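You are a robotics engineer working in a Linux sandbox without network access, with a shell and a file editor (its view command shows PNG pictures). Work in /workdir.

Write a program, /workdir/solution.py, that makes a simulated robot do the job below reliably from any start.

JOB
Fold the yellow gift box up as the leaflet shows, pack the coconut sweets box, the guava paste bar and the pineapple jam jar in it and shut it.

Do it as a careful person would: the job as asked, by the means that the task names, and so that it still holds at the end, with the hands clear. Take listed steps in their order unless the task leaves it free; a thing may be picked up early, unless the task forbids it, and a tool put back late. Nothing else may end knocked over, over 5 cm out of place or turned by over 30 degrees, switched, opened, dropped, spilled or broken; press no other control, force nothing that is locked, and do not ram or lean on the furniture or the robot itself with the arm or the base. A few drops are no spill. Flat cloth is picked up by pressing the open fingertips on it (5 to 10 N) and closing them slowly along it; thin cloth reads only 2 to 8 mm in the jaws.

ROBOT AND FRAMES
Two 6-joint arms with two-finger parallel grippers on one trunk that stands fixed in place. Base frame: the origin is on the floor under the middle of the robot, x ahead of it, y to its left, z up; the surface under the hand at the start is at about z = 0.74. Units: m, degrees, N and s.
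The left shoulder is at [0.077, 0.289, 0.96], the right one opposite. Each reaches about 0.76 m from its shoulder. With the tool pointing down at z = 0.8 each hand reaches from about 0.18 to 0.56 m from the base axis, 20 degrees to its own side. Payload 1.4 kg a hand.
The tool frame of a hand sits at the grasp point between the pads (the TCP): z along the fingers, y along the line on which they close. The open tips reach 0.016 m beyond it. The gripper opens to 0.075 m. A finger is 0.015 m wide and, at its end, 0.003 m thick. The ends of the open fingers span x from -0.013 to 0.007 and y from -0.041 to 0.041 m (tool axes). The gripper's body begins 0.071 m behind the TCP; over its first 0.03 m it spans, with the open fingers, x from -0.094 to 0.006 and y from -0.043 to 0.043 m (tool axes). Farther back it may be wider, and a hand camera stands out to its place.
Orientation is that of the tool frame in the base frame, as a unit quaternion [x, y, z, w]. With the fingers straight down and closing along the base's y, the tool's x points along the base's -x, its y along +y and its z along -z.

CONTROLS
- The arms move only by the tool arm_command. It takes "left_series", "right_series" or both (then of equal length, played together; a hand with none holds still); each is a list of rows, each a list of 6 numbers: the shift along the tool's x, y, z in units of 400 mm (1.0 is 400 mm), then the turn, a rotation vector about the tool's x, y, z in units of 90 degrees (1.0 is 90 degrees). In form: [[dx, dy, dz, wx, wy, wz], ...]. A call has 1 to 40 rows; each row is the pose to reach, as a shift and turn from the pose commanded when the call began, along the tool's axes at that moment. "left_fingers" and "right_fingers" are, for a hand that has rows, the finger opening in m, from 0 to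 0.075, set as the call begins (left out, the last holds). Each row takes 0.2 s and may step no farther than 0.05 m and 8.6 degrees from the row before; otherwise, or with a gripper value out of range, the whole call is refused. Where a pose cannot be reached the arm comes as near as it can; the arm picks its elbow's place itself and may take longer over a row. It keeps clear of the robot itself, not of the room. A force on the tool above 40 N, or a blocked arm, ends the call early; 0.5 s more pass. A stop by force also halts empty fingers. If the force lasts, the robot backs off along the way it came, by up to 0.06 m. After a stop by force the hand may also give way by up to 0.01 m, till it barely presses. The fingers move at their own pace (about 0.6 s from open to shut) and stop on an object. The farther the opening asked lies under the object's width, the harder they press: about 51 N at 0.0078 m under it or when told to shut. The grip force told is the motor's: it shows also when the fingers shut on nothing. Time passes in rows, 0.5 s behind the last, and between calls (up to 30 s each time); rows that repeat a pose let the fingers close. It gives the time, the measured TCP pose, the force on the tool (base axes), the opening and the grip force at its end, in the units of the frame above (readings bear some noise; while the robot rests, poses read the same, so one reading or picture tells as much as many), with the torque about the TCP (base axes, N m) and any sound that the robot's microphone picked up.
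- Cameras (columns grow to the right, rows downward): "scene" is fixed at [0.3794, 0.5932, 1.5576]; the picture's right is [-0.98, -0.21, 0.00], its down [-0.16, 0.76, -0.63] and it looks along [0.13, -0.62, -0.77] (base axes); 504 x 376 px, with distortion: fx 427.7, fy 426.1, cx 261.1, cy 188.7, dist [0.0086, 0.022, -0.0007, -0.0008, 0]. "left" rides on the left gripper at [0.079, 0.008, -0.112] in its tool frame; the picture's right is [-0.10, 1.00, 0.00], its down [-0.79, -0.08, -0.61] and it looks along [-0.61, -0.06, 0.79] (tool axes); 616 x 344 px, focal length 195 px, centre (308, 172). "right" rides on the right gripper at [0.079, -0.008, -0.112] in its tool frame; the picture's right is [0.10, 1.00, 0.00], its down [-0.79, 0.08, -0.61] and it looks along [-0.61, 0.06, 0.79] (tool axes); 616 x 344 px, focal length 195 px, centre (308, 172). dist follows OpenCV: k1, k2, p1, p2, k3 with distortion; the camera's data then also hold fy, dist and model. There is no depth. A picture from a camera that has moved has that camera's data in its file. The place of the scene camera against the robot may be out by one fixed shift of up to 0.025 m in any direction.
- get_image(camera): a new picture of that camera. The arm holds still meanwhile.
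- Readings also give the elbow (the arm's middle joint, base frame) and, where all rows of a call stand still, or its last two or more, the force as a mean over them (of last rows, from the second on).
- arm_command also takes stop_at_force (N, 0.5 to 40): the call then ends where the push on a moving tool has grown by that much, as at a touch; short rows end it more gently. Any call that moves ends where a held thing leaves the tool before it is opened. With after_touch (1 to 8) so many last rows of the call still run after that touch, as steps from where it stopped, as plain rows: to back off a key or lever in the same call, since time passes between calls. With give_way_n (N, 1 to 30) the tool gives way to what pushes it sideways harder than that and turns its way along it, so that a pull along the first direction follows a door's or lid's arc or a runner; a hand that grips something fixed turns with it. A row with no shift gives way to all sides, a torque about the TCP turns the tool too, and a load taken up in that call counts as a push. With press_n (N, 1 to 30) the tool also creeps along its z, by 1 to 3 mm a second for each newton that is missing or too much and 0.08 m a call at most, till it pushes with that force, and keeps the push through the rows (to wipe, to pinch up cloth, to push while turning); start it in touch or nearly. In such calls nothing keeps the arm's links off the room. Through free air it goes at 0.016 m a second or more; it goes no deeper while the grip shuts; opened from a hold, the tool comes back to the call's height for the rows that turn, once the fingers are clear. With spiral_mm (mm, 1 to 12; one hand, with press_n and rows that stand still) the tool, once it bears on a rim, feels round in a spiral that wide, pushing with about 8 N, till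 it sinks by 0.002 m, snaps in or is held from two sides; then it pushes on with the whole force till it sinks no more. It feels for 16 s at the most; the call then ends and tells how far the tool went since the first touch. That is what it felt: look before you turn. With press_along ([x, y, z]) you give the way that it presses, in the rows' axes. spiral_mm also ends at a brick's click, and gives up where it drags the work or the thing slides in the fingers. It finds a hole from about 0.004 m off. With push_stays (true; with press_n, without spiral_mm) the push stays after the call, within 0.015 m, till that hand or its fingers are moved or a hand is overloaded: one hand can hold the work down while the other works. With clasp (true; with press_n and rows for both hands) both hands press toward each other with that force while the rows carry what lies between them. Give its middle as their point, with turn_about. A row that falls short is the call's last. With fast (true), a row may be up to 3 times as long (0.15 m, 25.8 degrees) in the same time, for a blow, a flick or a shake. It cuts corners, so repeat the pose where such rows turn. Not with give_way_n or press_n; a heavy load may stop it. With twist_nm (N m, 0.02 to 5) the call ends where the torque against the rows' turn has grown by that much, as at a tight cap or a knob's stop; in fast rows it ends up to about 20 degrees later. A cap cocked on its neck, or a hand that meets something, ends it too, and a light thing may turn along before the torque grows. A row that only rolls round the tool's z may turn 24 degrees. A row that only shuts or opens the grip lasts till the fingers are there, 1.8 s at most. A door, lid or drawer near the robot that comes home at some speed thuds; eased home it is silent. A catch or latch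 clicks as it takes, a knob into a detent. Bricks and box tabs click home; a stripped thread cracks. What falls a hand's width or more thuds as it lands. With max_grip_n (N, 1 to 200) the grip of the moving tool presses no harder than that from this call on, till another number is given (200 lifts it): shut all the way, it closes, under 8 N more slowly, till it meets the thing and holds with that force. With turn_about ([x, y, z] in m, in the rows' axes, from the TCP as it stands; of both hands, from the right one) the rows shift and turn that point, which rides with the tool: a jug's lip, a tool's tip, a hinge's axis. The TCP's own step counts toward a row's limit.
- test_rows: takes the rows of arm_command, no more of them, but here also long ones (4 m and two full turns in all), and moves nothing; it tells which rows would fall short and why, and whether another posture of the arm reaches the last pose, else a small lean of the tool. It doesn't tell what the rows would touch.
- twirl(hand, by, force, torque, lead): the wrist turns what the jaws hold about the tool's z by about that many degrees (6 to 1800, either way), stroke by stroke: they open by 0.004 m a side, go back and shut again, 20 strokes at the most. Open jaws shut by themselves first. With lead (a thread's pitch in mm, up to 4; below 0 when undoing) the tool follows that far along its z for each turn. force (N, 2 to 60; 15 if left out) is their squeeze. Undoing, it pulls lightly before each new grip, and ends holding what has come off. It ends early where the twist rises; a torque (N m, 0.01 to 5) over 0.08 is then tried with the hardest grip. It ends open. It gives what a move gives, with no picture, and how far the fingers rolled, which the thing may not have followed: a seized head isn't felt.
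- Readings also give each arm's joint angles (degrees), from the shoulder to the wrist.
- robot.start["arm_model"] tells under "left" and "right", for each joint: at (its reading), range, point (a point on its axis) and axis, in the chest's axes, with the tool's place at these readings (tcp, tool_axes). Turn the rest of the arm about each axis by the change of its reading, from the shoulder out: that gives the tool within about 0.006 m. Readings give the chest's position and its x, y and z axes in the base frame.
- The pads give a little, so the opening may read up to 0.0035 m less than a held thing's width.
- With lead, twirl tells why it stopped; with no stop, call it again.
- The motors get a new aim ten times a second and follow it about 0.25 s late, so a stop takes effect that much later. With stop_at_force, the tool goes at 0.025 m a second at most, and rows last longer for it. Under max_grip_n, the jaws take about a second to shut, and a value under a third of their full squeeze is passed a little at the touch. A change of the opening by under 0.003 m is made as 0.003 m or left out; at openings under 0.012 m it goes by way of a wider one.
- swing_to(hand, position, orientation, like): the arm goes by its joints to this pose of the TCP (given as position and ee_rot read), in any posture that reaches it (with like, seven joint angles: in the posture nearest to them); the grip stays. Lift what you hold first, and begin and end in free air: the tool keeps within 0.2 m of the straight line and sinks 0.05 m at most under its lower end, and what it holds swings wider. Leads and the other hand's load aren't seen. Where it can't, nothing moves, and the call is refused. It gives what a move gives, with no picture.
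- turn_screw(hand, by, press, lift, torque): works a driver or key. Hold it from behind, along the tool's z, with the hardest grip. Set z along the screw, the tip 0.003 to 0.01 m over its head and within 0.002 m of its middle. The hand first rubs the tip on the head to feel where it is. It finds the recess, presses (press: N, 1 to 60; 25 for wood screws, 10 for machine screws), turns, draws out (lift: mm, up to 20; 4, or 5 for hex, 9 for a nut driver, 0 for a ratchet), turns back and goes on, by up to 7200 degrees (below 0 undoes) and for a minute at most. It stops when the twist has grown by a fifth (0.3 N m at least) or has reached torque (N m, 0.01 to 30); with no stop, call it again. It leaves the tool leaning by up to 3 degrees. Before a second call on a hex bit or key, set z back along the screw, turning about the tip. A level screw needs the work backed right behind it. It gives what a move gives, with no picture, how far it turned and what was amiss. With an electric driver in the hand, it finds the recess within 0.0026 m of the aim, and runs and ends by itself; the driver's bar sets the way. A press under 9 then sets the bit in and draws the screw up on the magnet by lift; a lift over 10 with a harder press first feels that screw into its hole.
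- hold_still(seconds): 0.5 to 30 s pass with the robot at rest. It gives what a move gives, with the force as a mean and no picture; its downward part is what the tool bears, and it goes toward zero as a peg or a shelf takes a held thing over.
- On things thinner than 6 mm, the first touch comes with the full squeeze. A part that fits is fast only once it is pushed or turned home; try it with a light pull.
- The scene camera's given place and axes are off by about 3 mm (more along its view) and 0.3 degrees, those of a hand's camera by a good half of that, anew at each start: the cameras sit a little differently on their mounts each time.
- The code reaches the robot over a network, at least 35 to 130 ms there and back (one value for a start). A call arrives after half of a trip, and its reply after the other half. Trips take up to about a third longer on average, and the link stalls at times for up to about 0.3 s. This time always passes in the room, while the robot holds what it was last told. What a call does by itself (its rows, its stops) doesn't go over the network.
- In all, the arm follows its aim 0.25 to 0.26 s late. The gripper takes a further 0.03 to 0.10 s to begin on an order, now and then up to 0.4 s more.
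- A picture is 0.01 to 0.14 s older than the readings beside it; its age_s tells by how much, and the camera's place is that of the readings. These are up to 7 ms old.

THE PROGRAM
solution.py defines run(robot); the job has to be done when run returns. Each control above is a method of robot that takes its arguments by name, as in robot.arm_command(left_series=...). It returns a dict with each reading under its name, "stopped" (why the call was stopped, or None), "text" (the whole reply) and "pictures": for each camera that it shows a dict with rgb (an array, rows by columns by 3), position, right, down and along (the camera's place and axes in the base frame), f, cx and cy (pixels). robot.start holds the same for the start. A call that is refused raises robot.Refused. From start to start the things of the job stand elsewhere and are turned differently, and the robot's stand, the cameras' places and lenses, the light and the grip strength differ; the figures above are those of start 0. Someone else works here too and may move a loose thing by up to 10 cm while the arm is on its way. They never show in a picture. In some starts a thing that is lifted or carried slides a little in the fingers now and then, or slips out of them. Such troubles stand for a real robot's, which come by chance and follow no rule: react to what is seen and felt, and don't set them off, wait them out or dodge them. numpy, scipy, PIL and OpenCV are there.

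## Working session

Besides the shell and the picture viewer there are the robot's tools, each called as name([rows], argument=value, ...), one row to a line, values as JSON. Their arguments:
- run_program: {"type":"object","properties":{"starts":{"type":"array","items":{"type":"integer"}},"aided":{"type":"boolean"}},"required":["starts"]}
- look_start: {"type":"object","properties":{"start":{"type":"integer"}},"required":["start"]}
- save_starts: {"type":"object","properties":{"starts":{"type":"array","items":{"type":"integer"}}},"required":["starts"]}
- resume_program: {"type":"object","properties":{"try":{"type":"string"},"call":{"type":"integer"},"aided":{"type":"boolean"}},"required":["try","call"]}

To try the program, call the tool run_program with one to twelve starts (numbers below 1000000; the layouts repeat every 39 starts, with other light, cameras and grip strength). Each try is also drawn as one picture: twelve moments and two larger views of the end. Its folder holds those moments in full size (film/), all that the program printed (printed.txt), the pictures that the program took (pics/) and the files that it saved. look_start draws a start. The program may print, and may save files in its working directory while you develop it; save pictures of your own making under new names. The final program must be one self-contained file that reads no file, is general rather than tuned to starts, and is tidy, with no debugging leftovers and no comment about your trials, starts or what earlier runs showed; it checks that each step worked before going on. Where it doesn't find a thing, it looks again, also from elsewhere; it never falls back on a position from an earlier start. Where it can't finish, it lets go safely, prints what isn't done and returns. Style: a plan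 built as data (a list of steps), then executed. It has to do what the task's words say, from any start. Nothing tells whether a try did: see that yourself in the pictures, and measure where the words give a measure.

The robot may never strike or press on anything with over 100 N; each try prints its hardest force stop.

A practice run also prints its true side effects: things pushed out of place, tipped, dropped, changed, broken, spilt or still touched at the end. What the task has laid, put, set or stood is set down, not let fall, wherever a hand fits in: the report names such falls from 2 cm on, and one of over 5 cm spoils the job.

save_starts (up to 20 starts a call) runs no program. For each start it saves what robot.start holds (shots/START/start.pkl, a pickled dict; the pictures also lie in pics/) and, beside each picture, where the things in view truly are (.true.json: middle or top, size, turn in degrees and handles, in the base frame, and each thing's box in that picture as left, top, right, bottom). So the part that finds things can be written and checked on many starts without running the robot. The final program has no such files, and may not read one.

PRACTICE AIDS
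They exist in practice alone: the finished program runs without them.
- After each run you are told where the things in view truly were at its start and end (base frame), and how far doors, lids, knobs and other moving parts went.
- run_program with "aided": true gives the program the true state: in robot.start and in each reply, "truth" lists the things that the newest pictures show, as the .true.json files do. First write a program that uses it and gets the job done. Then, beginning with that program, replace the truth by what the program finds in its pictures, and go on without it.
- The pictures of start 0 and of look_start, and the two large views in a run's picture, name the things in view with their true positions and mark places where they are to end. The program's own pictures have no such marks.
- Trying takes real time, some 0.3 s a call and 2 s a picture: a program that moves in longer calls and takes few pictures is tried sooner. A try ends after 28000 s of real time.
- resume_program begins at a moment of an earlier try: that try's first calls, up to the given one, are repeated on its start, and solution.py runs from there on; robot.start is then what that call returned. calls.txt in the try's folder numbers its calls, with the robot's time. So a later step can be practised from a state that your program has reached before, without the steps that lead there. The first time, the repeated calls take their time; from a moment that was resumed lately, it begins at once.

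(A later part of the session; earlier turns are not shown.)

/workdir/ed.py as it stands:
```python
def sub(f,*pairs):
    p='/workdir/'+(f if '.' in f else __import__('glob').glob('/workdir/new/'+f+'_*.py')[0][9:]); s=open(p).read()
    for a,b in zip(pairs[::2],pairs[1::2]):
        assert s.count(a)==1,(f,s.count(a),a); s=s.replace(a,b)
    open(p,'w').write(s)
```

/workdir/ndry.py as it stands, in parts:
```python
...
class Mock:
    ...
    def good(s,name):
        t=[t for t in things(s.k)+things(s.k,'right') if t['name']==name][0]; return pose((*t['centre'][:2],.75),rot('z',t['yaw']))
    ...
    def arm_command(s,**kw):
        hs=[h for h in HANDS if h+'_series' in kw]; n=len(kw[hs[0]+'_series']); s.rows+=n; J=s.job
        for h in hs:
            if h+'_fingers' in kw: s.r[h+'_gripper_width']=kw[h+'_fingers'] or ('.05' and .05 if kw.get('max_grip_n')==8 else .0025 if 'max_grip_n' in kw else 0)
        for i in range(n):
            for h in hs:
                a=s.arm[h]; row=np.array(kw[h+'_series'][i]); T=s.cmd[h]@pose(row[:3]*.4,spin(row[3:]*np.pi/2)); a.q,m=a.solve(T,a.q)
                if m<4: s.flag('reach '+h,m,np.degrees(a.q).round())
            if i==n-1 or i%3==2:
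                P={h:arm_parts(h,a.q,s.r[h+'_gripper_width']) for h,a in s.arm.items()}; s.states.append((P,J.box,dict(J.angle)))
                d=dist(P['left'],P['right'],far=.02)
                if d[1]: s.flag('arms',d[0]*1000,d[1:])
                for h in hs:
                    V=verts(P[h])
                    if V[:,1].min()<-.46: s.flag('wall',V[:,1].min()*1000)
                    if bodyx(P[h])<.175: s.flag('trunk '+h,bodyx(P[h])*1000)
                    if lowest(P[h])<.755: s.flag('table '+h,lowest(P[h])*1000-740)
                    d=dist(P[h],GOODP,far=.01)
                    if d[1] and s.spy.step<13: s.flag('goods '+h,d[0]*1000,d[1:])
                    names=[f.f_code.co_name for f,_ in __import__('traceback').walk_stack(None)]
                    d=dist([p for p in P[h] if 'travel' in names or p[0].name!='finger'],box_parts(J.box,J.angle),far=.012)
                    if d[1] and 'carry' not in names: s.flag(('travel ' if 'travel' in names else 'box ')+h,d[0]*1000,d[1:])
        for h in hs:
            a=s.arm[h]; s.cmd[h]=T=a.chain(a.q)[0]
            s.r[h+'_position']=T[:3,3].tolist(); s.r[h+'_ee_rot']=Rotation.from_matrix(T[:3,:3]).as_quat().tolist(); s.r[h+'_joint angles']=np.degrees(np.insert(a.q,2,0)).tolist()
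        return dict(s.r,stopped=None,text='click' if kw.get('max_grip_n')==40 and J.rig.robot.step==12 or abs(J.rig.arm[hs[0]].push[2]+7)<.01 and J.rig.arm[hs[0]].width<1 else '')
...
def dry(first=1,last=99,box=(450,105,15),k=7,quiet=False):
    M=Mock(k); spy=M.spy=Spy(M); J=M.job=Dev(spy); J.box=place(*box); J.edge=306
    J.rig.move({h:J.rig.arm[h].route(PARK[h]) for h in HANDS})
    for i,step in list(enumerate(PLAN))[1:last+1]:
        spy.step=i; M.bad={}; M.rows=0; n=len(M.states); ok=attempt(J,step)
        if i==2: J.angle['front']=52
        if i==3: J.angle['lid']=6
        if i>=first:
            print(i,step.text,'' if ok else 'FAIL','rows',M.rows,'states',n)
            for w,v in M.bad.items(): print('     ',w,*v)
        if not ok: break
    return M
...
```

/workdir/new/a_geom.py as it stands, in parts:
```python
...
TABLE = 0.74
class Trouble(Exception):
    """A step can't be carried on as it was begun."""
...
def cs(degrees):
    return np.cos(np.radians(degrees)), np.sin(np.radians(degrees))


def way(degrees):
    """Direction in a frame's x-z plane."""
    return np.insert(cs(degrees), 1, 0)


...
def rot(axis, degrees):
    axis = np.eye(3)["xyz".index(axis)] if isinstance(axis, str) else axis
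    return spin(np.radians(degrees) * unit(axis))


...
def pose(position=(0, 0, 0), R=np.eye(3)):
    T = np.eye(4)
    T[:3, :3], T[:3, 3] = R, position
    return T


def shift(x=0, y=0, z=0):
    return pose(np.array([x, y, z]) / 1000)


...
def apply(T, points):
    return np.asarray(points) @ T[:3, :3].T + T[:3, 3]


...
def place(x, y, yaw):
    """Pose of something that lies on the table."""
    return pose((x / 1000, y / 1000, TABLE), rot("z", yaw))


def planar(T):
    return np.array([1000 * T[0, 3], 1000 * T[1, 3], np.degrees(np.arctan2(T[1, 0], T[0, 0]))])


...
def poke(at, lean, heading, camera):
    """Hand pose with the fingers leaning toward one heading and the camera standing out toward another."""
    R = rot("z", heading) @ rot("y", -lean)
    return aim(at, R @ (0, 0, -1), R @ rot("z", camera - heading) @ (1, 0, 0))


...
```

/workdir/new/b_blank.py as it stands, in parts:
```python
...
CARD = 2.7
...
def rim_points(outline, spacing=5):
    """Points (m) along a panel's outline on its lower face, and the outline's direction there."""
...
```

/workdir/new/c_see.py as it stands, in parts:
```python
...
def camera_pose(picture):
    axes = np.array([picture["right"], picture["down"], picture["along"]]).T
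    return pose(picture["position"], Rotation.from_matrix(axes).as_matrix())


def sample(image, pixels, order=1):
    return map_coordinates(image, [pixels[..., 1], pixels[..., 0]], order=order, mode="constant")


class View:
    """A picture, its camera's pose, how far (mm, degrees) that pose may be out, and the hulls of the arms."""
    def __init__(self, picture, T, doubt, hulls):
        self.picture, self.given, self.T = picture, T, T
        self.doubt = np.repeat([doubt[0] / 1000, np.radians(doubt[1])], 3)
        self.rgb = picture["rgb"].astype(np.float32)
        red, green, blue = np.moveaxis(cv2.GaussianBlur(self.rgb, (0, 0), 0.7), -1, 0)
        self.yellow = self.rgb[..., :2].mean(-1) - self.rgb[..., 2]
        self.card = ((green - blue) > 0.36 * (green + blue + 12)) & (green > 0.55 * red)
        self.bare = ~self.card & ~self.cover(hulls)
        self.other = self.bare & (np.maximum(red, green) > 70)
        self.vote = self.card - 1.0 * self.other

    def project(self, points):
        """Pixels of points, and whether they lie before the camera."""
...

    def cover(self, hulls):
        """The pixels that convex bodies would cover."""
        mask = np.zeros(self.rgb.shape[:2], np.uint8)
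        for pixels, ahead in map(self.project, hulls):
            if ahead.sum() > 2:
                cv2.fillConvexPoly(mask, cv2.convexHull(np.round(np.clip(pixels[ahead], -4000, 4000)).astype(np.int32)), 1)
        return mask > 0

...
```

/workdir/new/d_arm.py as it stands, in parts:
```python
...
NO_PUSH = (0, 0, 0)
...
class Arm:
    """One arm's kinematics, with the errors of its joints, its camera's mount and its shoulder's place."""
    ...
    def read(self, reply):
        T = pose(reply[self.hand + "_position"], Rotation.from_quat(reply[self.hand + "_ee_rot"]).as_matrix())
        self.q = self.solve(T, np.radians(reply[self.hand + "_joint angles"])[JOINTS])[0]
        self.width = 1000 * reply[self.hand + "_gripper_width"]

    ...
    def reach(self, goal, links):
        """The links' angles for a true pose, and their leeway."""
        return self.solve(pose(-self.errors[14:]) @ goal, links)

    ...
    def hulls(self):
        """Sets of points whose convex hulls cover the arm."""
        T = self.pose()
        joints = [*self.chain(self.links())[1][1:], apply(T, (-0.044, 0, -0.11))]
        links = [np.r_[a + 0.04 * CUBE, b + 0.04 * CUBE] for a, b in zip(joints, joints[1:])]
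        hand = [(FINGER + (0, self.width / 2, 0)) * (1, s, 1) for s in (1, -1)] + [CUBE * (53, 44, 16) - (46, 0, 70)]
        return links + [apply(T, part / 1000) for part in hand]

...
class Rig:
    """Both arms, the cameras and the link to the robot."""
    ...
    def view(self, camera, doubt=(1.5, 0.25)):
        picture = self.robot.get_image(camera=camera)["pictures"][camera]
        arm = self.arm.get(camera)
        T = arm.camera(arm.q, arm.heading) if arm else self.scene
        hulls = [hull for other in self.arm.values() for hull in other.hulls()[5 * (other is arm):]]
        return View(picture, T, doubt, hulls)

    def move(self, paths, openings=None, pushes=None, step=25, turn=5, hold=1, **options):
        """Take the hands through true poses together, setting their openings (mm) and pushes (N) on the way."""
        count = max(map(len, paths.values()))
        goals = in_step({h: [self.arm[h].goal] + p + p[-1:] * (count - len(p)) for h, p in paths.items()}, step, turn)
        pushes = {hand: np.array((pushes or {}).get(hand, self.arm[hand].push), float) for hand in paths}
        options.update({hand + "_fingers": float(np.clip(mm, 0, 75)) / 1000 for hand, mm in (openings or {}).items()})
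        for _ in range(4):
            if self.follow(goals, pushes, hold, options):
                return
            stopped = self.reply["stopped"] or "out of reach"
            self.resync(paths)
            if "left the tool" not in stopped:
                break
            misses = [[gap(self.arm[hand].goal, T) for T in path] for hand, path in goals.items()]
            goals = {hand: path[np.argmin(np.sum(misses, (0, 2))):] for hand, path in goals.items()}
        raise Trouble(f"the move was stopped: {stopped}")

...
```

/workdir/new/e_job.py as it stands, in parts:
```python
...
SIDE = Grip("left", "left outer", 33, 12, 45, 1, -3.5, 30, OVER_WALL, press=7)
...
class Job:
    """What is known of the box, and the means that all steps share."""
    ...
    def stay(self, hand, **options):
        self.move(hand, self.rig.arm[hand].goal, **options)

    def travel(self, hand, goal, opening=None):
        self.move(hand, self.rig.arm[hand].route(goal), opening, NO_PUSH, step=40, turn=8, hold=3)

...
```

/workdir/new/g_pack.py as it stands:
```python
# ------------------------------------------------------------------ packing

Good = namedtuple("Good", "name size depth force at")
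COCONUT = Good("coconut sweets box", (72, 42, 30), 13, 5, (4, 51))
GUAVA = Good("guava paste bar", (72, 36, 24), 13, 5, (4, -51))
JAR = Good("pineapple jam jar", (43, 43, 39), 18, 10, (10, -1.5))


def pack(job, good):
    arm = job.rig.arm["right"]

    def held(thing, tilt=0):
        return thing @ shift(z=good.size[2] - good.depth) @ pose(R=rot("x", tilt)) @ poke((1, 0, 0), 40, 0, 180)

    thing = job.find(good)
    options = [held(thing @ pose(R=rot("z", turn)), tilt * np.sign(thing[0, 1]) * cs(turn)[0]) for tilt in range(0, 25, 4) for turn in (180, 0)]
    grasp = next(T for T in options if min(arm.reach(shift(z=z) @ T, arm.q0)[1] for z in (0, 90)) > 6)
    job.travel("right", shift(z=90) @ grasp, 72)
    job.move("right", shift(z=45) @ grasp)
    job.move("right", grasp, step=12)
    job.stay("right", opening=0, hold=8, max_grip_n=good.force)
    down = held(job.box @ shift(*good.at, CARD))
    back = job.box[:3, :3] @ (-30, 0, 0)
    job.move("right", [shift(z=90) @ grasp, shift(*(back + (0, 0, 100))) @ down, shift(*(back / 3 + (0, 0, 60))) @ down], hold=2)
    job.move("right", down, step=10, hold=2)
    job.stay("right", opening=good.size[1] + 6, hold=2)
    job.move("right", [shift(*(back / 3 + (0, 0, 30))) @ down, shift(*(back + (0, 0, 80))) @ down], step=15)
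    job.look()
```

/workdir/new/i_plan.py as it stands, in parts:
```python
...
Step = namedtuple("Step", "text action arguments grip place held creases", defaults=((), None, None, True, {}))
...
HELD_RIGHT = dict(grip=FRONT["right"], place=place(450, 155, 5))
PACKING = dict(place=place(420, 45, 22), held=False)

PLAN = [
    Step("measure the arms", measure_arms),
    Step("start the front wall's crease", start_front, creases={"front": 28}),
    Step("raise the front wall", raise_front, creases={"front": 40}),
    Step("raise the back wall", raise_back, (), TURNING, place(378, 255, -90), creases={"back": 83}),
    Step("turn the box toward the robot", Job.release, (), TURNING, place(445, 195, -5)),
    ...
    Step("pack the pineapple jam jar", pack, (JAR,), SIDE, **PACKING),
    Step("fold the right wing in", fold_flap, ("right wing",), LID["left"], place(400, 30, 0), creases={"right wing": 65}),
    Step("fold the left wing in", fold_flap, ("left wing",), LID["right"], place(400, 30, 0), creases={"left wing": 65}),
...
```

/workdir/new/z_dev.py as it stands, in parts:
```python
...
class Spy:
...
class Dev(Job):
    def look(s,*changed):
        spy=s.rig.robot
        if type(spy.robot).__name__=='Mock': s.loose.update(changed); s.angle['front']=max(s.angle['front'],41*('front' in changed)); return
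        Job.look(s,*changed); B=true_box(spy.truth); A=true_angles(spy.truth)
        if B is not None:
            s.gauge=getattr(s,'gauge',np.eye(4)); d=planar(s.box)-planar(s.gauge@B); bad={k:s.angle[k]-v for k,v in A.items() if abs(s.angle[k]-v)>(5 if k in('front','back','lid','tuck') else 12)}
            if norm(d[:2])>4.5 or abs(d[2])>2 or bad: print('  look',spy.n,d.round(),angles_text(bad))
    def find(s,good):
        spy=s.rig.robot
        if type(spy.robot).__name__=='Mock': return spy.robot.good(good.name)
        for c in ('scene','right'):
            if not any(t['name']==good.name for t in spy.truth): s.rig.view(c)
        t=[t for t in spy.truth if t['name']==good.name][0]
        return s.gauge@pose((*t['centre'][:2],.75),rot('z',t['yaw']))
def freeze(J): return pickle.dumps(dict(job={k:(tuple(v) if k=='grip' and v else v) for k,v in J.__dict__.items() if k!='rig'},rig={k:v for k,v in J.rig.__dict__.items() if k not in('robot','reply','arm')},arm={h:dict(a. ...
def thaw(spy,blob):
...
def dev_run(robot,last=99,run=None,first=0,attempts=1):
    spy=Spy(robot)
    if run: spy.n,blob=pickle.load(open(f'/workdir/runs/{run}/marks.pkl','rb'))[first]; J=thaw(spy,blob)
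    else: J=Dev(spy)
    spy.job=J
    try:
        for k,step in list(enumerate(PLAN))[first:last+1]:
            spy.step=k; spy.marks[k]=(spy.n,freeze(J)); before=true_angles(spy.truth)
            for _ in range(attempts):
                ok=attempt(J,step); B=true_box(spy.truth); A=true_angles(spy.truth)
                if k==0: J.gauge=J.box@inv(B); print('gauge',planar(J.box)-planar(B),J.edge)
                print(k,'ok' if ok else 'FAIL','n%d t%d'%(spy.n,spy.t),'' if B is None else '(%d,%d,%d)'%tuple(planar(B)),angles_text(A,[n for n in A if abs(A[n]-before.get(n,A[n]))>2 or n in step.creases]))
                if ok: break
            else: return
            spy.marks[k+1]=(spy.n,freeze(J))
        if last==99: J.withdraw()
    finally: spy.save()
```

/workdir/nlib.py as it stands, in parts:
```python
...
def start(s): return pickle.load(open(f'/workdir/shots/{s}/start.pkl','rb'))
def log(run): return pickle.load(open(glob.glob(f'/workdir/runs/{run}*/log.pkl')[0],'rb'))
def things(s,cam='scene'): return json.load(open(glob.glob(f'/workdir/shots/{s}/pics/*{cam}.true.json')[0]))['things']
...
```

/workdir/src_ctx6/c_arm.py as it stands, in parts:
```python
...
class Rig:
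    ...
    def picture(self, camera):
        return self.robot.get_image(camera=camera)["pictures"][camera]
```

View /workdir/v/a.png

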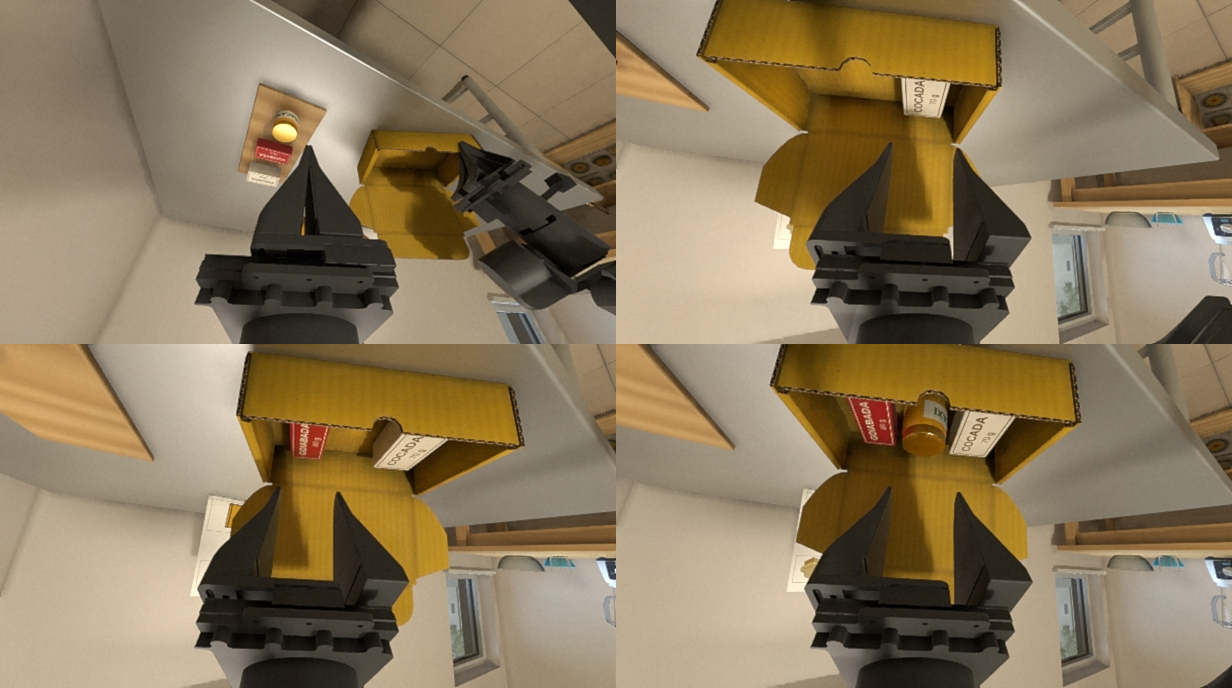

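```bash
cd /workdir && python3 - <<'P'
from ed import sub
sub('c','''        red, green, blue = np.moveaxis(cv2.GaussianBlur(self.rgb, (0, 0), 0.7), -1, 0)
''','''        red, green, blue = smooth = np.moveaxis(cv2.GaussianBlur(self.rgb, (0, 0), 0.7), -1, 0)
        self.shades, self.free = np.log(smooth + 8), ~self.cover(hulls)
''','''~self.card & ~self.cover(hulls)''','''~self.card & self.free''')
s=open('new/c_see.py').read().rstrip('\n')+'''


# A thing to pack: its size; its top's colour (red and blue against green) and how far that may differ;
# the squeeze that it takes; and its place across the box.
Good = namedtuple("Good", "name size colour spread force slot")
COCONUT = Good("coconut sweets box", (72, 42, 30), (0.10, -0.17), (0.13, 0.11), 10, 53)
GUAVA = Good("guava paste bar", (72, 36, 24), (0.62, -0.15), (0.25, 0.15), 10, 1)
JAR = Good("pineapple jam jar", (43, 43, 39), (0.23, -0.75), (0.18, 0.35), 16, -52)


def likeness(view, good, poses, across):
    """How well each pose explains a picture, from 0 to 1: by the edges round a thing's top and foot, and its colour."""
    def placed(points):
        return np.einsum("nij,mj->nmi", poses[:, :3, :3], points) + poses[:, None, :3, 3]

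    def seen(points):
        pixels, ahead = view.project(placed(points))
        return np.stack([sample(shade, pixels) for shade in view.shades], -1), sample(view.free, pixels, 0) & ahead

    corners = [cs(a) for a in range(0, 360, 18)] if good is JAR else [(1, 1), (-1, 1), (-1, -1), (1, -1)]
    foot, tangents = rim_points(np.multiply(corners, good.size[:2]) / 2, 9)
    up, outward = np.array([0, 0, good.size[2] / 1000]), np.cross(tangents, (0, 0, across / 1000))
    facing = np.sum((placed(foot + outward) - placed(foot)) * (view.given[:3, 3] - placed(foot)), -1) > 0
    (inner, inner_seen), (outer, outer_seen) = (seen(np.r_[foot + up + s * outward, foot + s * outward]) for s in (-1, 1))
    step = norm(inner - outer, axis=-1)
    edges = np.where(inner_seen & outer_seen, step ** 2 / (step ** 2 + 0.03), 0.3)
    top, top_seen = seen(np.r_[0.8 * foot[::2], 0.4 * foot[::4]] + up)
    colour = np.exp(-0.5 * np.sum(((top[..., ::2] - top[..., 1:2] - good.colour) / good.spread) ** 2, -1))
    colour = np.mean(np.where(top_seen, colour * (top.max(-1) > 4), 0.3), 1)
    return np.average(edges, 1, np.c_[np.ones(facing.shape), facing]) * np.minimum(0.3 + colour, 1)


def varied(T, far, every, rises=(0,), turns=(0,)):
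    """Poses on a grid around one."""
    shifts = every * np.arange(-(far // every), far // every + 1)
    grid = np.stack(np.meshgrid(shifts, shifts, rises), -1).reshape(-1, 3) / 1000
    poses = np.repeat([pose(T[:3, 3], rot("z", turn) @ T[:3, :3]) for turn in turns], len(grid), 0)
    poses[:, :3, 3] += np.tile(grid, (len(turns), 1))
    return poses


def fit_good(views, good, T):
    """The pose near a given one that explains all views best, and how well it explains the last."""
    for far, every, across in ((6, 3, 3), (3, 1.5, 2), (1, 1, 1.5)):
        poses = varied(T, far, every, (-every, 0, every), (0,) if good is JAR else np.arange(-2, 3) * every)
        poses = poses[np.abs(poses[:, 2, 3] - TABLE - 0.005) < 0.008]
        scores = [likeness(view, good, poses, across) for view in views]
        best = np.argmax(np.sum(scores, 0))
        T = poses[best]
    return T, scores[-1][best]


def search_good(view, good, near, far):
    """A thing's likeliest pose up to so far from a place, and how well it explains the picture."""
    found = []
    for turn in (0,) if good is JAR else range(0, 180, 12):
        poses = varied(near, far, 5, turns=(turn,))
        scores = likeness(view, good, poses, 3.5)
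        found += [(scores[k], poses[k]) for k in np.argsort(scores)[-(6 if good is JAR else 1):]]
    found.sort(key=lambda pair: -pair[0])
    return max((fit_good([view], good, T) for _, T in found[:6]), key=lambda pair: pair[1])


'''
open('new/c_see.py','w').write(s)
s=open('new/g_pack.py').read(); i=s.index('Good = '); j=s.index('def pack'); open('new/g_pack.py','w').write(s[:i]+s[j:])
P
cat > gv.py <<'P'
from nlib import *
def corners(good,T):
    c=[cs(a) for a in range(0,360,18)] if good is JAR else [(1,1),(-1,1),(-1,-1),(1,-1)]
    f=np.c_[np.multiply(c,good.size[:2])/2,np.zeros(len(c))]; return apply(T,np.r_[f,f+(0,0,good.size[2])]/1000)
def draw(im,view,good,T,k=1,col=(0,0,255)):
    p=view.project(corners(good,T))[0]; n=len(p)//2
    cv2.polylines(im,[np.int32((p[n:]+.5)*k*8-4)],True,col,1,cv2.LINE_AA,3)
def one(s):
    st=start(s); rig=Rig(type('R',(),dict(start=st))); P=st['pictures']['right']; v=View(P,camera_pose(P),(1,1),rig.arm['right'].hulls()[5:]); out=[]
    for g in (COCONUT,GUAVA,JAR):
        t=[t for t in things(s,'right') if t['name']==g.name]
        t0=time.time(); T,sc=search_good(v,g,pose((.52,-.2,.75)),160); p=v.project(corners(g,T))[0]; b=np.r_[p.min(0),p.max(0)]
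        e=np.abs((b[:2]+b[2:]-np.array(t[0]['box'][:2])-t[0]['box'][2:])/2+.5).max() if t else -1
        dy=(planar(T)[2]-t[0]['yaw']+90)%180-90 if t and g is not JAR else 0
        # best elsewhere
        v2=View(P,camera_pose(P),(1,1),rig.arm['right'].hulls()[5:]+[(corners(g,T)-corners(g,T).mean(0))*1.2+corners(g,T).mean(0)])
        out.append('%.2f/%.2f e%.0f y%.0f'%(sc,search_good(v2,g,pose((.52,-.2,.75)),160)[1],e,dy))
    return '%d: %s  %.1fs'%(s,' | '.join(out),time.time()-t0)
if __name__=='__main__':
    import multiprocessing as mp
    with mp.Pool(os.cpu_count()) as p: print('\n'.join(p.map(one,range(39))))
P
nproc; time OMP_NUM_THREADS=1 python3 gv.py
```

```text
2
0: 0.44/0.37 e3 y4 | 0.81/0.23 e1 y3 | 0.70/0.34 e1 y0  0.6s
1: 0.41/0.32 e1 y-7 | 0.66/0.24 e0 y-9 | 0.73/0.32 e0 y0  0.5s
2: 0.46/0.34 e1 y1 | 0.72/0.28 e1 y-2 | 0.57/0.33 e1 y0  0.5s
3: 0.50/0.30 e0 y1 | 0.70/0.23 e1 y1 | 0.85/0.33 e0 y0  0.4s
4: 0.40/0.28 e1 y11 | 0.59/0.22 e0 y9 | 0.74/0.34 e1 y0  0.6s
5: 0.56/0.23 e1 y3 | 0.68/0.28 e3 y3 | 0.84/0.40 e0 y0  0.6s
6: 0.52/0.48 e0 y0 | 0.77/0.23 e0 y0 | 0.86/0.39 e0 y0  0.5s
7: 0.45/0.41 e1 y3 | 0.63/0.23 e1 y-2 | 0.80/0.31 e0 y0  0.5s
8: 0.56/0.46 e0 y-2 | 0.61/0.25 e1 y-1 | 0.77/0.38 e1 y0  0.5s
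9: 0.46/0.31 e0 y0 | 0.66/0.29 e1 y-1 | 0.57/0.36 e1 y0  0.5s
10: 0.45/0.44 e0 y8 | 0.61/0.26 e0 y3 | 0.76/0.39 e0 y0  0.5s
11: 0.43/0.37 e0 y-2 | 0.72/0.25 e1 y-2 | 0.62/0.34 e2 y0  0.6s
12: 0.53/0.49 e1 y-5 | 0.58/0.24 e1 y-4 | 0.72/0.33 e0 y0  0.6s
13: 0.35/0.35 e0 y5 | 0.48/0.26 e4 y-2 | 0.33/0.31 e23 y0  0.5s
14: 0.40/0.26 e1 y5 | 0.69/0.27 e1 y3 | 0.75/0.30 e0 y0  0.5s
15: 0.66/0.40 e0 y-1 | 0.77/0.26 e1 y0 | 0.87/0.40 e0 y0  0.5s
16: 0.39/0.36 e13 y-1 | 0.78/0.29 e1 y-2 | 0.59/0.35 e2 y0  0.5s
17: 0.45/0.41 e8 y89 | 0.46/0.26 e5 y-9 | 0.55/0.41 e2 y0  0.5s
18: 0.68/0.34 e0 y-4 | 0.74/0.25 e1 y-3 | 0.84/0.37 e1 y0  0.5s
19: 0.38/0.31 e6 y-88 | 0.47/0.25 e6 y0 | 0.86/0.37 e1 y0  0.5s
20: 0.43/0.32 e1 y-1 | 0.76/0.23 e1 y-4 | 0.75/0.29 e0 y0  0.6s
21: 0.42/0.34 e1 y-0 | 0.51/0.31 e1 y-1 | 0.71/0.29 e0 y0  0.5s
22: 0.40/0.35 e13 y3 | 0.78/0.29 e1 y-0 | 0.86/0.39 e1 y0  0.6s
23: 0.33/0.34 e5 y88 | 0.37/0.25 e4 y89 | 0.37/0.28 e21 y0  0.5s
24: 0.43/0.42 e1 y3 | 0.59/0.28 e3 y-1 | 0.34/0.34 e17 y0  0.6s
25: 0.52/0.32 e0 y-1 | 0.63/0.23 e0 y-0 | 0.80/0.31 e0 y0  0.5s
26: 0.46/0.33 e0 y2 | 0.66/0.27 e1 y2 | 0.77/0.37 e0 y0  0.5s
27: 0.41/0.33 e1 y-1 | 0.73/0.25 e1 y-4 | 0.35/0.34 e32 y0  0.5s
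28: 0.47/0.44 e0 y2 | 0.72/0.27 e0 y2 | 0.82/0.42 e1 y0  0.5s
29: 0.49/0.27 e0 y-2 | 0.64/0.25 e1 y-0 | 0.81/0.35 e1 y0  0.5s
30: 0.44/0.39 e1 y1 | 0.59/0.24 e0 y-0 | 0.82/0.48 e0 y0  0.5s
31: 0.59/0.32 e0 y-1 | 0.72/0.26 e1 y-3 | 0.82/0.38 e1 y0  0.5s
32: 0.49/0.38 e1 y0 | 0.62/0.20 e2 y1 | 0.38/0.34 e35 y0  0.6s
33: 0.37/0.30 e3 y-7 | 0.36/0.26 e9 y-28 | 0.60/0.35 e0 y0  0.6s
34: 0.52/0.37 e0 y3 | 0.63/0.26 e1 y2 | 0.75/0.37 e1 y0  0.6s
35: 0.50/0.37 e0 y-2 | 0.74/0.24 e1 y-0 | 0.75/0.40 e0 y0  0.5s
36: 0.38/0.36 e72 y-17 | 0.48/0.21 e3 y2 | 0.77/0.50 e0 y0  0.5s
37: 0.46/0.27 e13 y-4 | 0.62/0.25 e6 y-2 | 0.70/0.32 e0 y0  0.6s
38: 0.50/0.34 e12 y-13 | 0.73/0.27 e0 y-4 | 0.79/0.31 e0 y0  0.5s
real	5m47.641s
user	10m34.821s
sys	0m33.439s
```

```bash
cd /workdir && python3 - <<'P'
from ed import sub
s=open('new/c_see.py').read(); s=s[:s.index('# A thing to pack')]+'''# A thing to pack: its size; its top's colour (red and blue against green), how far that may differ, and how much
# dark print the top bears; the squeeze that it takes; and its place along the box.
Good = namedtuple("Good", "name size colour spread ink force slot")
COCONUT = Good("coconut sweets box", (72, 42, 30), (0.10, -0.17), (0.13, 0.11), 0.08, 10, 53)
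GUAVA = Good("guava paste bar", (72, 36, 24), (0.62, -0.15), (0.25, 0.15), 0, 10, 1)
JAR = Good("pineapple jam jar", (43, 43, 39), (0.23, -0.75), (0.18, 0.35), 0, 16, -52)


def foot_of(good):
    """Points round a thing's foot, and the outward directions there."""
    corners = [cs(a) for a in range(0, 360, 18)] if good is JAR else [(1, 1), (-1, 1), (-1, -1), (1, -1)]
    points, tangents = rim_points(np.multiply(corners, good.size[:2]) / 2, 9)
    return points, np.cross(tangents, (0, 0, 1))


def placed(poses, points):
    return np.einsum("nij,mj->nmi", poses[:, :3, :3], points) + poses[:, None, :3, 3]


def top_match(view, good, poses):
    """How well, from 0 to 1, the picture shows a thing's colour and print where each pose has its top."""
    foot = foot_of(good)[0]
    shades, seen = view.shades_at(placed(poses, np.r_[0.8 * foot[::2], 0.4 * foot[::2]] + (0, 0, good.size[2] / 1000)))
    colour = np.exp(-0.5 * np.sum(((shades[..., :3:2] - shades[..., 1:2] - good.colour) / good.spread) ** 2, -1))
    colour *= seen & (shades.max(-1) > 4)
    ink = np.mean(colour * np.minimum(shades[..., 3], 0.2), 1)
    return np.minimum(0.25 + colour.mean(1), 1) * np.minimum((ink + 0.001) / (good.ink + 0.001), 1)


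def edge_match(view, good, poses, across):
    """How well, from 0 to 1, the picture shows edges round a thing's top and foot in each pose."""
    (foot, outward), up = foot_of(good), np.array([0, 0, good.size[2] / 1000])
    facing = np.sum((placed(poses, foot + outward) - placed(poses, foot)) * (view.given[:3, 3] - placed(poses, foot)), -1) > 0
    (inner, inner_seen), (outer, outer_seen) = (
        view.shades_at(placed(poses, np.r_[rim + up, rim])) for rim in (foot - outward * across / 1000, foot + outward * across / 1000))
    step = np.sum((inner - outer)[..., :3] ** 2, -1)
    return np.average(np.where(inner_seen & outer_seen, step / (step + 0.03), 0.3), 1, np.c_[np.ones(facing.shape), facing])


def varied(T, far, every, rises, turns):
    """Poses on a grid around one."""
    shifts = every * np.arange(-(far // every), far // every + 1)
    grid = np.stack(np.meshgrid(shifts, shifts, rises), -1).reshape(-1, 3) / 1000
    poses = np.repeat([pose(T[:3, 3], rot("z", turn) @ T[:3, :3]) for turn in turns], len(grid), 0)
    poses[:, :3, 3] += np.tile(grid, (len(turns), 1))
    return poses


def fit_good(views, good, T):
    """The pose near a given one that explains all views best, and how well it explains the last of them."""
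    for far, every, across in ((6, 3, 3), (3, 1.5, 2), (1, 1, 1.5)):
        poses = varied(T, far, every, (-every, 0, every), [0] if good is JAR else np.arange(-2, 3) * every)
        poses = poses[np.abs(poses[:, 2, 3] - TABLE - 0.005) < 0.007]
        scores = [edge_match(view, good, poses, across) * top_match(view, good, poses) for view in views]
        best = np.argmax(np.sum(scores, 0))
        T = poses[best]
    return T, scores[-1][best]


def search_good(view, good, near, far):
    """A thing's likeliest pose up to so far from a place, and how well it explains the picture."""
    poses = varied(near, far, 5, [0], [0])
    poses = poses[top_match(view, good, poses) > 0.45]
    poses = np.concatenate([poses @ pose(R=rot("z", turn)) for turn in range(0, 1 if good is JAR else 180, 12)] + [[near]])
    scores, found = edge_match(view, good, poses, 3.5) * top_match(view, good, poses), []
    for _ in range(4):
        best = poses[np.argmax(scores)]
        found.append(fit_good([view], good, best))
        scores[norm(poses - best, axis=1)[:, 3] < 0.008] = 0
    return max(found, key=lambda pair: pair[1])


'''
open('new/c_see.py','w').write(s)
sub('c','''        self.shades, self.free = np.log(smooth + 8), ~self.cover(hulls)
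''','''        ink = cv2.morphologyEx(np.log(green + 8), cv2.MORPH_BLACKHAT, np.ones((9, 9)))
        self.shades, self.free = [*np.log(smooth + 8), cv2.GaussianBlur(ink, (0, 0), 2)], ~self.cover(hulls)
''','''    def cover(self, hulls):''','''    def shades_at(self, points):
        """Logarithms of the colours at points, with the darkness of fine print there, and whether they are in sight."""
        pixels, ahead = self.project(points)
        return np.stack([sample(shade, pixels) for shade in self.shades], -1), sample(self.free, pixels, 0) & ahead

    def cover(self, hulls):''')
sub('d','def move(self, paths, openings=None, pushes=None, step=25, turn=5, hold=1, **options):\n        """Take the hands through true poses together, setting their openings (mm) and pushes (N) on the way."""',
 'def move(self, paths, openings=None, pushes=None, step=25, turn=5, hold=1, load=0, **options):\n        """Take the hands through true poses together, setting their openings (mm) and pushes (N) on the way.\n\n        Load is the least opening at which a carried thing counts as still held."""',
 '''            if "left the tool" not in stopped:
''','''            if "left the tool" not in stopped or any(self.arm[hand].width < load - 1 for hand in paths):
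''')
open('new/g_pack.py','w').write('''# ------------------------------------------------------------------ packing

LIKELY = 0.42


def over_box(job):
    return job.box @ poke((-25, 0, 130), 20, 0, 180)


def slot_of(job, good):
    return job.box @ shift(3, good.slot, CARD)


def is_packed(job, good, thing):
    """Whether a thing stands in the box with room left for the others and for the lid's flaps."""
    foot = 1000 * apply(inv(job.box) @ thing, foot_of(good)[0])
    return np.all(np.abs(foot[:, :2] - (3, 0)) < (48, 83)) and abs(foot[:, 1].mean() - good.slot) < 12


def find(job, good):
    """Look for a thing from above: on the board, around it and in the box. Gives its pose and the view."""
    for vantage, near, far in ((poke((500, -225, 885), 15, 10, -90), pose((0.51, -0.21, 0.75)), 170),
                               (poke((420, -125, 905), 12, 40, -90), pose((0.43, -0.1, 0.745)), 140),
                               (over_box(job), job.box @ shift(z=CARD), 90),
                               (poke((400, -230, 905), 40, 0, 0), pose((0.51, -0.21, 0.745)), 190)):
        job.travel("right", vantage, good.size[1] + 22)
        view = job.rig.view("right")
        thing, score = search_good(view, good, near, far)
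        if score > LIKELY:
            return thing, view
    raise Trouble(f"the {good.name} is nowhere to be seen")


def pick_up(job, good, thing, above):
    """Take a thing by its sides, after a second look from close by. Gives its pose as it stood and the hand's on it."""
    arm = job.rig.arm["right"]
    inside = np.all(np.abs(apply(inv(job.box), thing[:3, 3])[:2]) < (0.06, 0.1))
    heading = planar(job.box)[2] if inside else 80
    turn = (heading - planar(thing)[2]) if good is JAR else 180 * np.round((heading - planar(thing)[2]) / 180)
    thing = thing @ pose(R=rot("z", turn))
    options = [shift(z=11) @ pose(R=rot("x", tilt)) @ poke((8, 0, 0), 40, 0, 180) for tilt in (0, 4, -4, 8, -8, 13, -13, 20, -20)]
    grasp = max(options, key=lambda T: min(6, *(arm.reach(shift(z=z) @ thing @ T, arm.q0)[1] for z in (0, 70))))
    job.travel("right", shift(z=90) @ thing @ grasp)
    job.move("right", shift(z=60) @ thing @ shift(x=-15) @ grasp, hold=3)
    thing, score = fit_good([above, job.rig.view("right")], good, thing)
    if score < LIKELY - 0.1:
        raise Trouble(f"the {good.name} is no longer in its place")
    job.move("right", [shift(z=40) @ thing @ grasp, thing @ grasp], step=12, hold=2)
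    job.stay("right", opening=0, hold=8, max_grip_n=good.force)
    return thing


def pack(job, good):
    """Carry a thing low to the box, lift it over the right wall and set it down in its place."""
    def carry(*spots, **options):
        job.move("right", [T @ poke((8, 0, 11), 40, 0, 180) for T in spots], load=good.size[1] - 5, **options)
        check_held()

    def check_held():
        if abs(job.rig.arm["right"].width - good.size[1]) > 5:
            raise Trouble(f"the {good.name} is not held in the fingers")

    thing = pick_up(job, good, *find(job, good))
    check_held()
    u, v, _ = 1000 * apply(inv(job.box), thing[:3, 3])
    job.move("right", shift(z=45 if v < -100 else 12) @ job.rig.arm["right"].goal, push=(0, 0, 0.8), step=15, load=good.size[1] - 5)
    if v < -100:
        carry(job.box @ shift(-20, -165, 52), hold=3)
        job.look()
        carry(job.box @ shift(-10, -140, 76), job.box @ shift(-5, -52, 76), job.box @ shift(-3, -52, 45), step=18)
        carry(job.box @ shift(0, -52, 18), step=12, hold=0)
    carry(shift(z=12) @ slot_of(job, good), step=18)
    carry(slot_of(job, good), push=(0, 0, -1), step=6, hold=2)
    job.stay("right", opening=good.size[1] + 8, push=NO_PUSH, hold=2)
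    job.move("right", [slot_of(job, good) @ poke(at, 40, 0, 180) for at in ((3, 0, 40), (-20, 0, 90))] + [over_box(job)], step=15, hold=3)
    job.look()
    thing, score = search_good(job.rig.view("right"), good, slot_of(job, good), 30)
    if score < LIKELY - 0.1 or not is_packed(job, good, thing):
        raise Trouble(f"the {good.name} is not in its place in the box")


''')
sub('i','place(420, 45, 22)','place(420, 55, 22)')
s=open('new/z_dev.py').read(); i=s.index('    def find(s,good)'); j=s.index('def freeze'); s=s[:i]+'''_search,_fit=search_good,fit_good
def _report(kind,good,T,score):
    J=SPY[0].job; t=[t for t in SPY[0].truth or [] if t['name']==good.name]
    d=np.r_[1000*(T[:3,3]-apply(J.gauge,t[0]['centre']))+(0,0,good.size[2]/2),0 if good is JAR else (planar(T)[2]-t[0]['yaw']+90)%180-90].round().astype(int).tolist() if t else None
    print('  ',kind,SPY[0].n,good.name[:4],'%.2f'%score,d)
def search_good(view,good,near,far):
    if SPY and type(SPY[0].robot).__name__=='Mock': return (near if far==30 else SPY[0].robot.good(good.name)),1
    r=_search(view,good,near,far)
    if SPY: _report('search',good,*r)
    return r
def fit_good(views,good,T):
    if SPY and type(SPY[0].robot).__name__=='Mock': return T,1
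    r=_fit(views,good,T)
    if SPY and len(views)>1: _report('fit',good,*r)
    return r
SPY=[]
'''+s[j:]
s=s.replace("    spy=Spy(robot)\n","    spy=Spy(robot); SPY.append(spy)\n"); open('new/z_dev.py','w').write(s)
sub('ndry.py',"J.edge=306","J.edge=306; SPY[:]=[spy]; J.rig.view=lambda c:None",
 "('.05' and .05 if kw.get('max_grip_n')==8 else","(PLAN[s.spy.step].arguments[0].size[1]/1000 if PLAN[s.spy.step].action is pack and kw.get('max_grip_n') in(10,16) else .05 if kw.get('max_grip_n')==8 else")
P
python3 ndry.py "(13,15,(450,105,15),7)"; python3 ndry.py "(13,15,(450,105,15),30)"
```

```text
pack the coconut sweets box: the right arm can't reach [ 0.59 -0.19  0.86] [  4.  74.  16.  86.  50. -90.]
13 pack the coconut sweets box FAIL rows 97 states 515
      travel left 11 ('finger', 'tuck') travel:38<park:42<clear:140 531
13 pack the coconut sweets box  rows 170 states 515
      travel left 11 ('finger', 'tuck') travel:38<park:42<clear:140 531
      box right 9 ('body', 'lid') pack:74 571
14 pack the guava paste bar  rows 125 states 576
      box right 9 ('body', 'lid') pack:74 616
15 pack the pineapple jam jar  rows 120 states 621
      box right 8 ('body', 'lid') pack:74 658
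```

```bash
cd /workdir && python3 - <<'P'
from nlib import *
a=Arm(start(7),'right'); print(np.degrees(a.limits).round())
print([ (s,*[ (round(t['centre'][0]*1000),round(t['centre'][1]*1000),int(t['yaw'])) for t in things(s)+things(s,'right') if 'coconut' in t['name']][:1]) for s in (7,10,30,2,17,38)])
for x,y,yaw in ((619,-190,95),(610,-150,115),(600,-250,70),(660,-200,90),(700,-200,90)):
  for z in (0,60,90):
    print(x,y,yaw,z,[int(a.reach(pose((x/1e3,y/1e3,.75),rot('z',yaw))@shift(z=11+z)@pose(R=rot('x',t))@poke((8,0,0),40,0,180),a.q0)[1]) for t in (-8,0,4,8,13,20,28,36)])
P
```

```text
[[-148.  173.]
 [ -88.  118.]
 [   2.  175.]
 [ -88.   88.]
 [   2.  178.]
 [-118.  118.]]
[(7, (590, -188, -86)), (10, (607, -214, -85)), (30, (578, -201, -81)), (2, (559, -159, -63)), (17, (608, -208, -94)), (38, (593, -187, -73))]
619 -190 95 0 [4, -180, -180, -180, -180, -180, -180, -180]
619 -190 95 60 [-180, -180, -180, -180, -180, -180, -180, -180]
619 -190 95 90 [-180, -180, -180, -180, -180, -180, -180, -180]
610 -150 115 0 [-180, -180, -180, -180, -180, -180, -180, -180]
610 -150 115 60 [-180, -180, -180, -180, -180, -180, -180, -180]
610 -150 115 90 [-180, -180, -180, -180, -180, -180, -180, -180]
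600 -250 70 0 [50, 43, 34, 19, -180, -180, -180, -180]
600 -250 70 60 [50, 34, 24, -180, -180, -180, -180, -180]
600 -250 70 90 [44, 28, 16, -180, -180, -180, -180, -180]
660 -200 90 0 [-180, -180, -180, -180, -180, -180, -180, -180]
660 -200 90 60 [-180, -180, -180, -180, -180, -180, -180, -180]
660 -200 90 90 [-180, -180, -180, -180, -180, -180, -180, -180]
700 -200 90 0 [-180, -180, -180, -180, -180, -180, -180, -180]
700 -200 90 60 [-180, -180, -180, -180, -180, -180, -180, -180]
700 -200 90 90 [-180, -180, -180, -180, -180, -180, -180, -180]
```

```bash
cd /workdir && python3 - <<'P'
from nlib import *
a=Arm(start(7),'right')
O=sorted([(t,o,f) for t in (0,4,8,12,16) for o in (0,5,10) for f in (0,180)],key=lambda x:x[0]+1.3*x[1]+x[2]/25)
out=[]
for s in range(39):
    t=[t for t in things(s)+things(s,'right') if 'coconut' in t['name']][0]; th=pose((*t['centre'][:2],.75),rot('z',t['yaw']+180))
    for tl,o,f in O:
        sg=1 if f else -1
        G=th@shift(z=11)@pose(R=rot('z',f+sg*o)@rot('x',sg*tl))@poke((8,0,0),40,0,180)
        if min(a.reach(shift(z=z)@G,a.q0)[1] for z in (0,60))>8: break
    else: tl=99
    out.append('%d(%d,%d,%d):%d,%d,%d'%(s,*planar(th),tl,o,f))
print(' '.join(out))
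P
```

```text
0(568,-159,120):0,0,180 1(600,-193,110):4,0,180 2(559,-159,116):0,0,180 3(600,-194,93):8,0,0 4(615,-249,77):4,0,0 5(566,-196,105):8,0,0 6(566,-212,102):8,0,0 7(590,-188,93):4,0,0 8(563,-251,77):0,0,0 9(582,-184,111):4,0,180 10(607,-214,94):8,0,0 11(603,-145,124):4,0,180 12(585,-217,92):4,0,0 13(594,-186,98):8,0,0 14(615,-253,74):0,0,0 15(578,-219,81):0,0,0 16(603,-176,123):0,0,180 17(608,-208,85):4,0,0 18(559,-246,73):0,0,0 19(605,-256,70):0,0,0 20(584,-190,118):0,0,180 21(571,-232,90):0,0,0 22(601,-206,105):8,0,180 23(587,-215,86):0,0,0 24(565,-184,115):0,0,180 25(609,-231,77):0,0,0 26(582,-188,94):4,0,0 27(598,-167,121):0,0,180 28(581,-199,108):4,0,180 29(581,-213,86):0,0,0 30(578,-201,98):8,0,0 31(605,-229,78):0,0,0 32(595,-189,111):4,0,180 33(594,-190,110):4,0,180 34(607,-223,89):8,0,0 35(610,-186,116):4,0,180 36(565,-255,69):0,0,0 37(619,-227,94):12,0,0 38(593,-187,106):12,0,0
```

```bash
cd /workdir && python3 - <<'P'
from ed import sub
s=open('new/g_pack.py').read(); i=s.index('def pick_up'); j=s.index('def pack(')
s=s[:i]+'''def on_good(thing, tilt=0):
    """Hand pose on a thing: leaning along it with the camera behind, so that it fits under the open lid."""
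    return thing @ shift(z=11) @ pose(R=rot("x", tilt)) @ poke((8, 0, 0), 40, 0, 180)


def choose_grasp(job, good, thing):
    """The turn against a thing and the sideways tilt with which the hand best reaches it."""
    arm = job.rig.arm["right"]
    heading = planar(job.box)[2] if apply(inv(job.box), thing[:3, 3])[1] > -0.15 else 60
    turn = heading - planar(thing)[2]
    turn = turn if good is JAR else 180 * np.round(turn / 180)
    options = [(turn + flip + skew, tilt) for flip in (0, 180) for skew in (0, -6, 6) for tilt in range(-16, 17, 4)]
    options.sort(key=lambda o: abs(o[1]) + 1.3 * abs((o[0] - turn + 90) % 180 - 90) + abs(o[0] - turn) / 20)
    for turn, tilt in options:
        if all(arm.reach(shift(z=z) @ on_good(thing @ pose(R=rot("z", turn)), tilt), arm.q0)[1] > 7 for z in (0, 60)):
            return pose(R=rot("z", turn)), tilt
    raise Trouble(f"the {good.name} is out of reach")


def pick_up(job, good, thing, above):
    """Take a thing by its sides, after a second look from close by. Tells where it stood."""
    turn, tilt = choose_grasp(job, good, thing)
    job.travel("right", shift(-15, 0, 95) @ on_good(thing @ turn, tilt))
    job.move("right", shift(z=60) @ on_good(thing @ turn, tilt), hold=3)
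    thing, score = fit_good([above, job.rig.view("right")], good, thing)
    if score < LIKELY - 0.1:
        raise Trouble(f"the {good.name} is no longer in its place")
    job.move("right", shift(z=abs(tilt) / 5) @ on_good(thing @ turn, tilt), step=12, hold=2)
    job.stay("right", opening=0, hold=8, max_grip_n=good.force)
    return thing


'''+s[j:]
open('new/g_pack.py','w').write(s)
sub('g','[T @ poke((8, 0, 11), 40, 0, 180) for T in spots]','[on_good(T) for T in spots]',
 '(poke((420, -125, 905), 12, 40, -90), pose((0.43, -0.1, 0.745)), 140)','(poke((470, -90, 895), 15, 30, -90), pose((0.48, -0.06, 0.745)), 140)',
 'job.box @ poke((-25, 0, 130), 20, 0, 180)','job.box @ poke((-35, 0, 130), 22, 0, 180)')
sub('i','place(420, 55, 22)','place(400, 115, 35)','''    Step("fold the right wing in"''','''    Step("turn the box back", Job.release, (), SIDE, place(400, 30, 0)),
    Step("fold the right wing in"''')
P
for k in 7 11 37 38 19; do python3 ndry.py "(13,17 if $k==7 else 15,(450,105,15),$k)" | grep -v "^1[345] pack.*[a-z]  rows"; echo; done
```

```text
      travel left 6 ('body', 'tuck') travel:38<park:42<clear:140 531
      box right 9 ('body', 'lid') pack:87 569
      box right 8 ('body', 'lid') pack:87 612
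      box right 8 ('body', 'lid') pack:87 654
16 turn the box back  rows 69 states 659
      travel left 6 ('finger', 'tuck') approach:68<pinch:97<hold:146 667
17 fold the right wing in  rows 104 states 684

      travel left 6 ('body', 'tuck') travel:38<park:42<clear:140 531
      box right 8 ('body', 'lid') pack:87 578
      box right 8 ('body', 'lid') pack:87 630
      box right 8 ('body', 'lid') pack:87 672

      travel left 6 ('body', 'tuck') travel:38<park:42<clear:140 531
      box right 9 ('body', 'lid') pack:87 570
      box right 9 ('body', 'lid') pack:87 613
      box right 8 ('body', 'lid') pack:87 655

      travel left 7 ('body', 'tuck') travel:38<park:42<clear:140 531
      box right 9 ('body', 'lid') pack:87 570
      box right 9 ('body', 'lid') pack:87 615
      box right 8 ('body', 'lid') pack:87 657

      travel left 6 ('body', 'tuck') travel:38<park:42<clear:140 531
      box right 8 ('body', 'lid') pack:87 569
      box right 8 ('body', 'lid') pack:87 611
      box right 8 ('body', 'lid') pack:87 653
```

```bash
cd /workdir && python3 - <<'P'
from ed import sub
sub('i','place(400, 115, 35)','place(410, 110, 32)')
sub('g','job.box @ shift(-10, -140, 76), job.box @ shift(-5, -52, 76), job.box @ shift(-3, -52, 45)','job.box @ shift(-15, -140, 76), job.box @ shift(-12, -52, 76), job.box @ shift(-5, -52, 45)')
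P
python3 ndry.py "(13,20,(450,105,15),11)"; ./nmk "last=16,run='076_start10',first=13,attempts=2"
```

```text
13 pack the coconut sweets box  rows 187 states 515
      travel left 9 ('body', 'tuck') travel:38<park:42<clear:140 531
      box right 8 ('body', 'lid') pack:87 577
14 pack the guava paste bar  rows 142 states 582
      box right 8 ('body', 'lid') pack:87 628
15 pack the pineapple jam jar  rows 114 states 633
      box right 8 ('body', 'lid') pack:87 670
16 turn the box back  rows 69 states 675
      travel left 8 ('finger', 'tuck') approach:68<pinch:97<hold:146 683
17 fold the right wing in  rows 104 states 700
18 fold the left wing in  rows 137 states 738
19 fold the tuck flap  rows 147 states 788
20 shut the lid  rows 159 states 841
      box left 10 ('body', 'tuck') shut_lid:62 877
      travel left 2 ('finger', 'tuck') travel:38<park:42<clear:140 860
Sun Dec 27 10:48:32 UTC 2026
resume 076_start10 378
```

```bash
cd /workdir && python3 - <<'P'
from ed import sub
sub('g','poke((-35, 0, 130), 22, 0, 180)','poke((-45, 0, 130), 22, 0, 180)')
P
./nmk "last=16,run='076_start10',first=13,attempts=2"
```

```text
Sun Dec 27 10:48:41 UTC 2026
resume 076_start10 378
```

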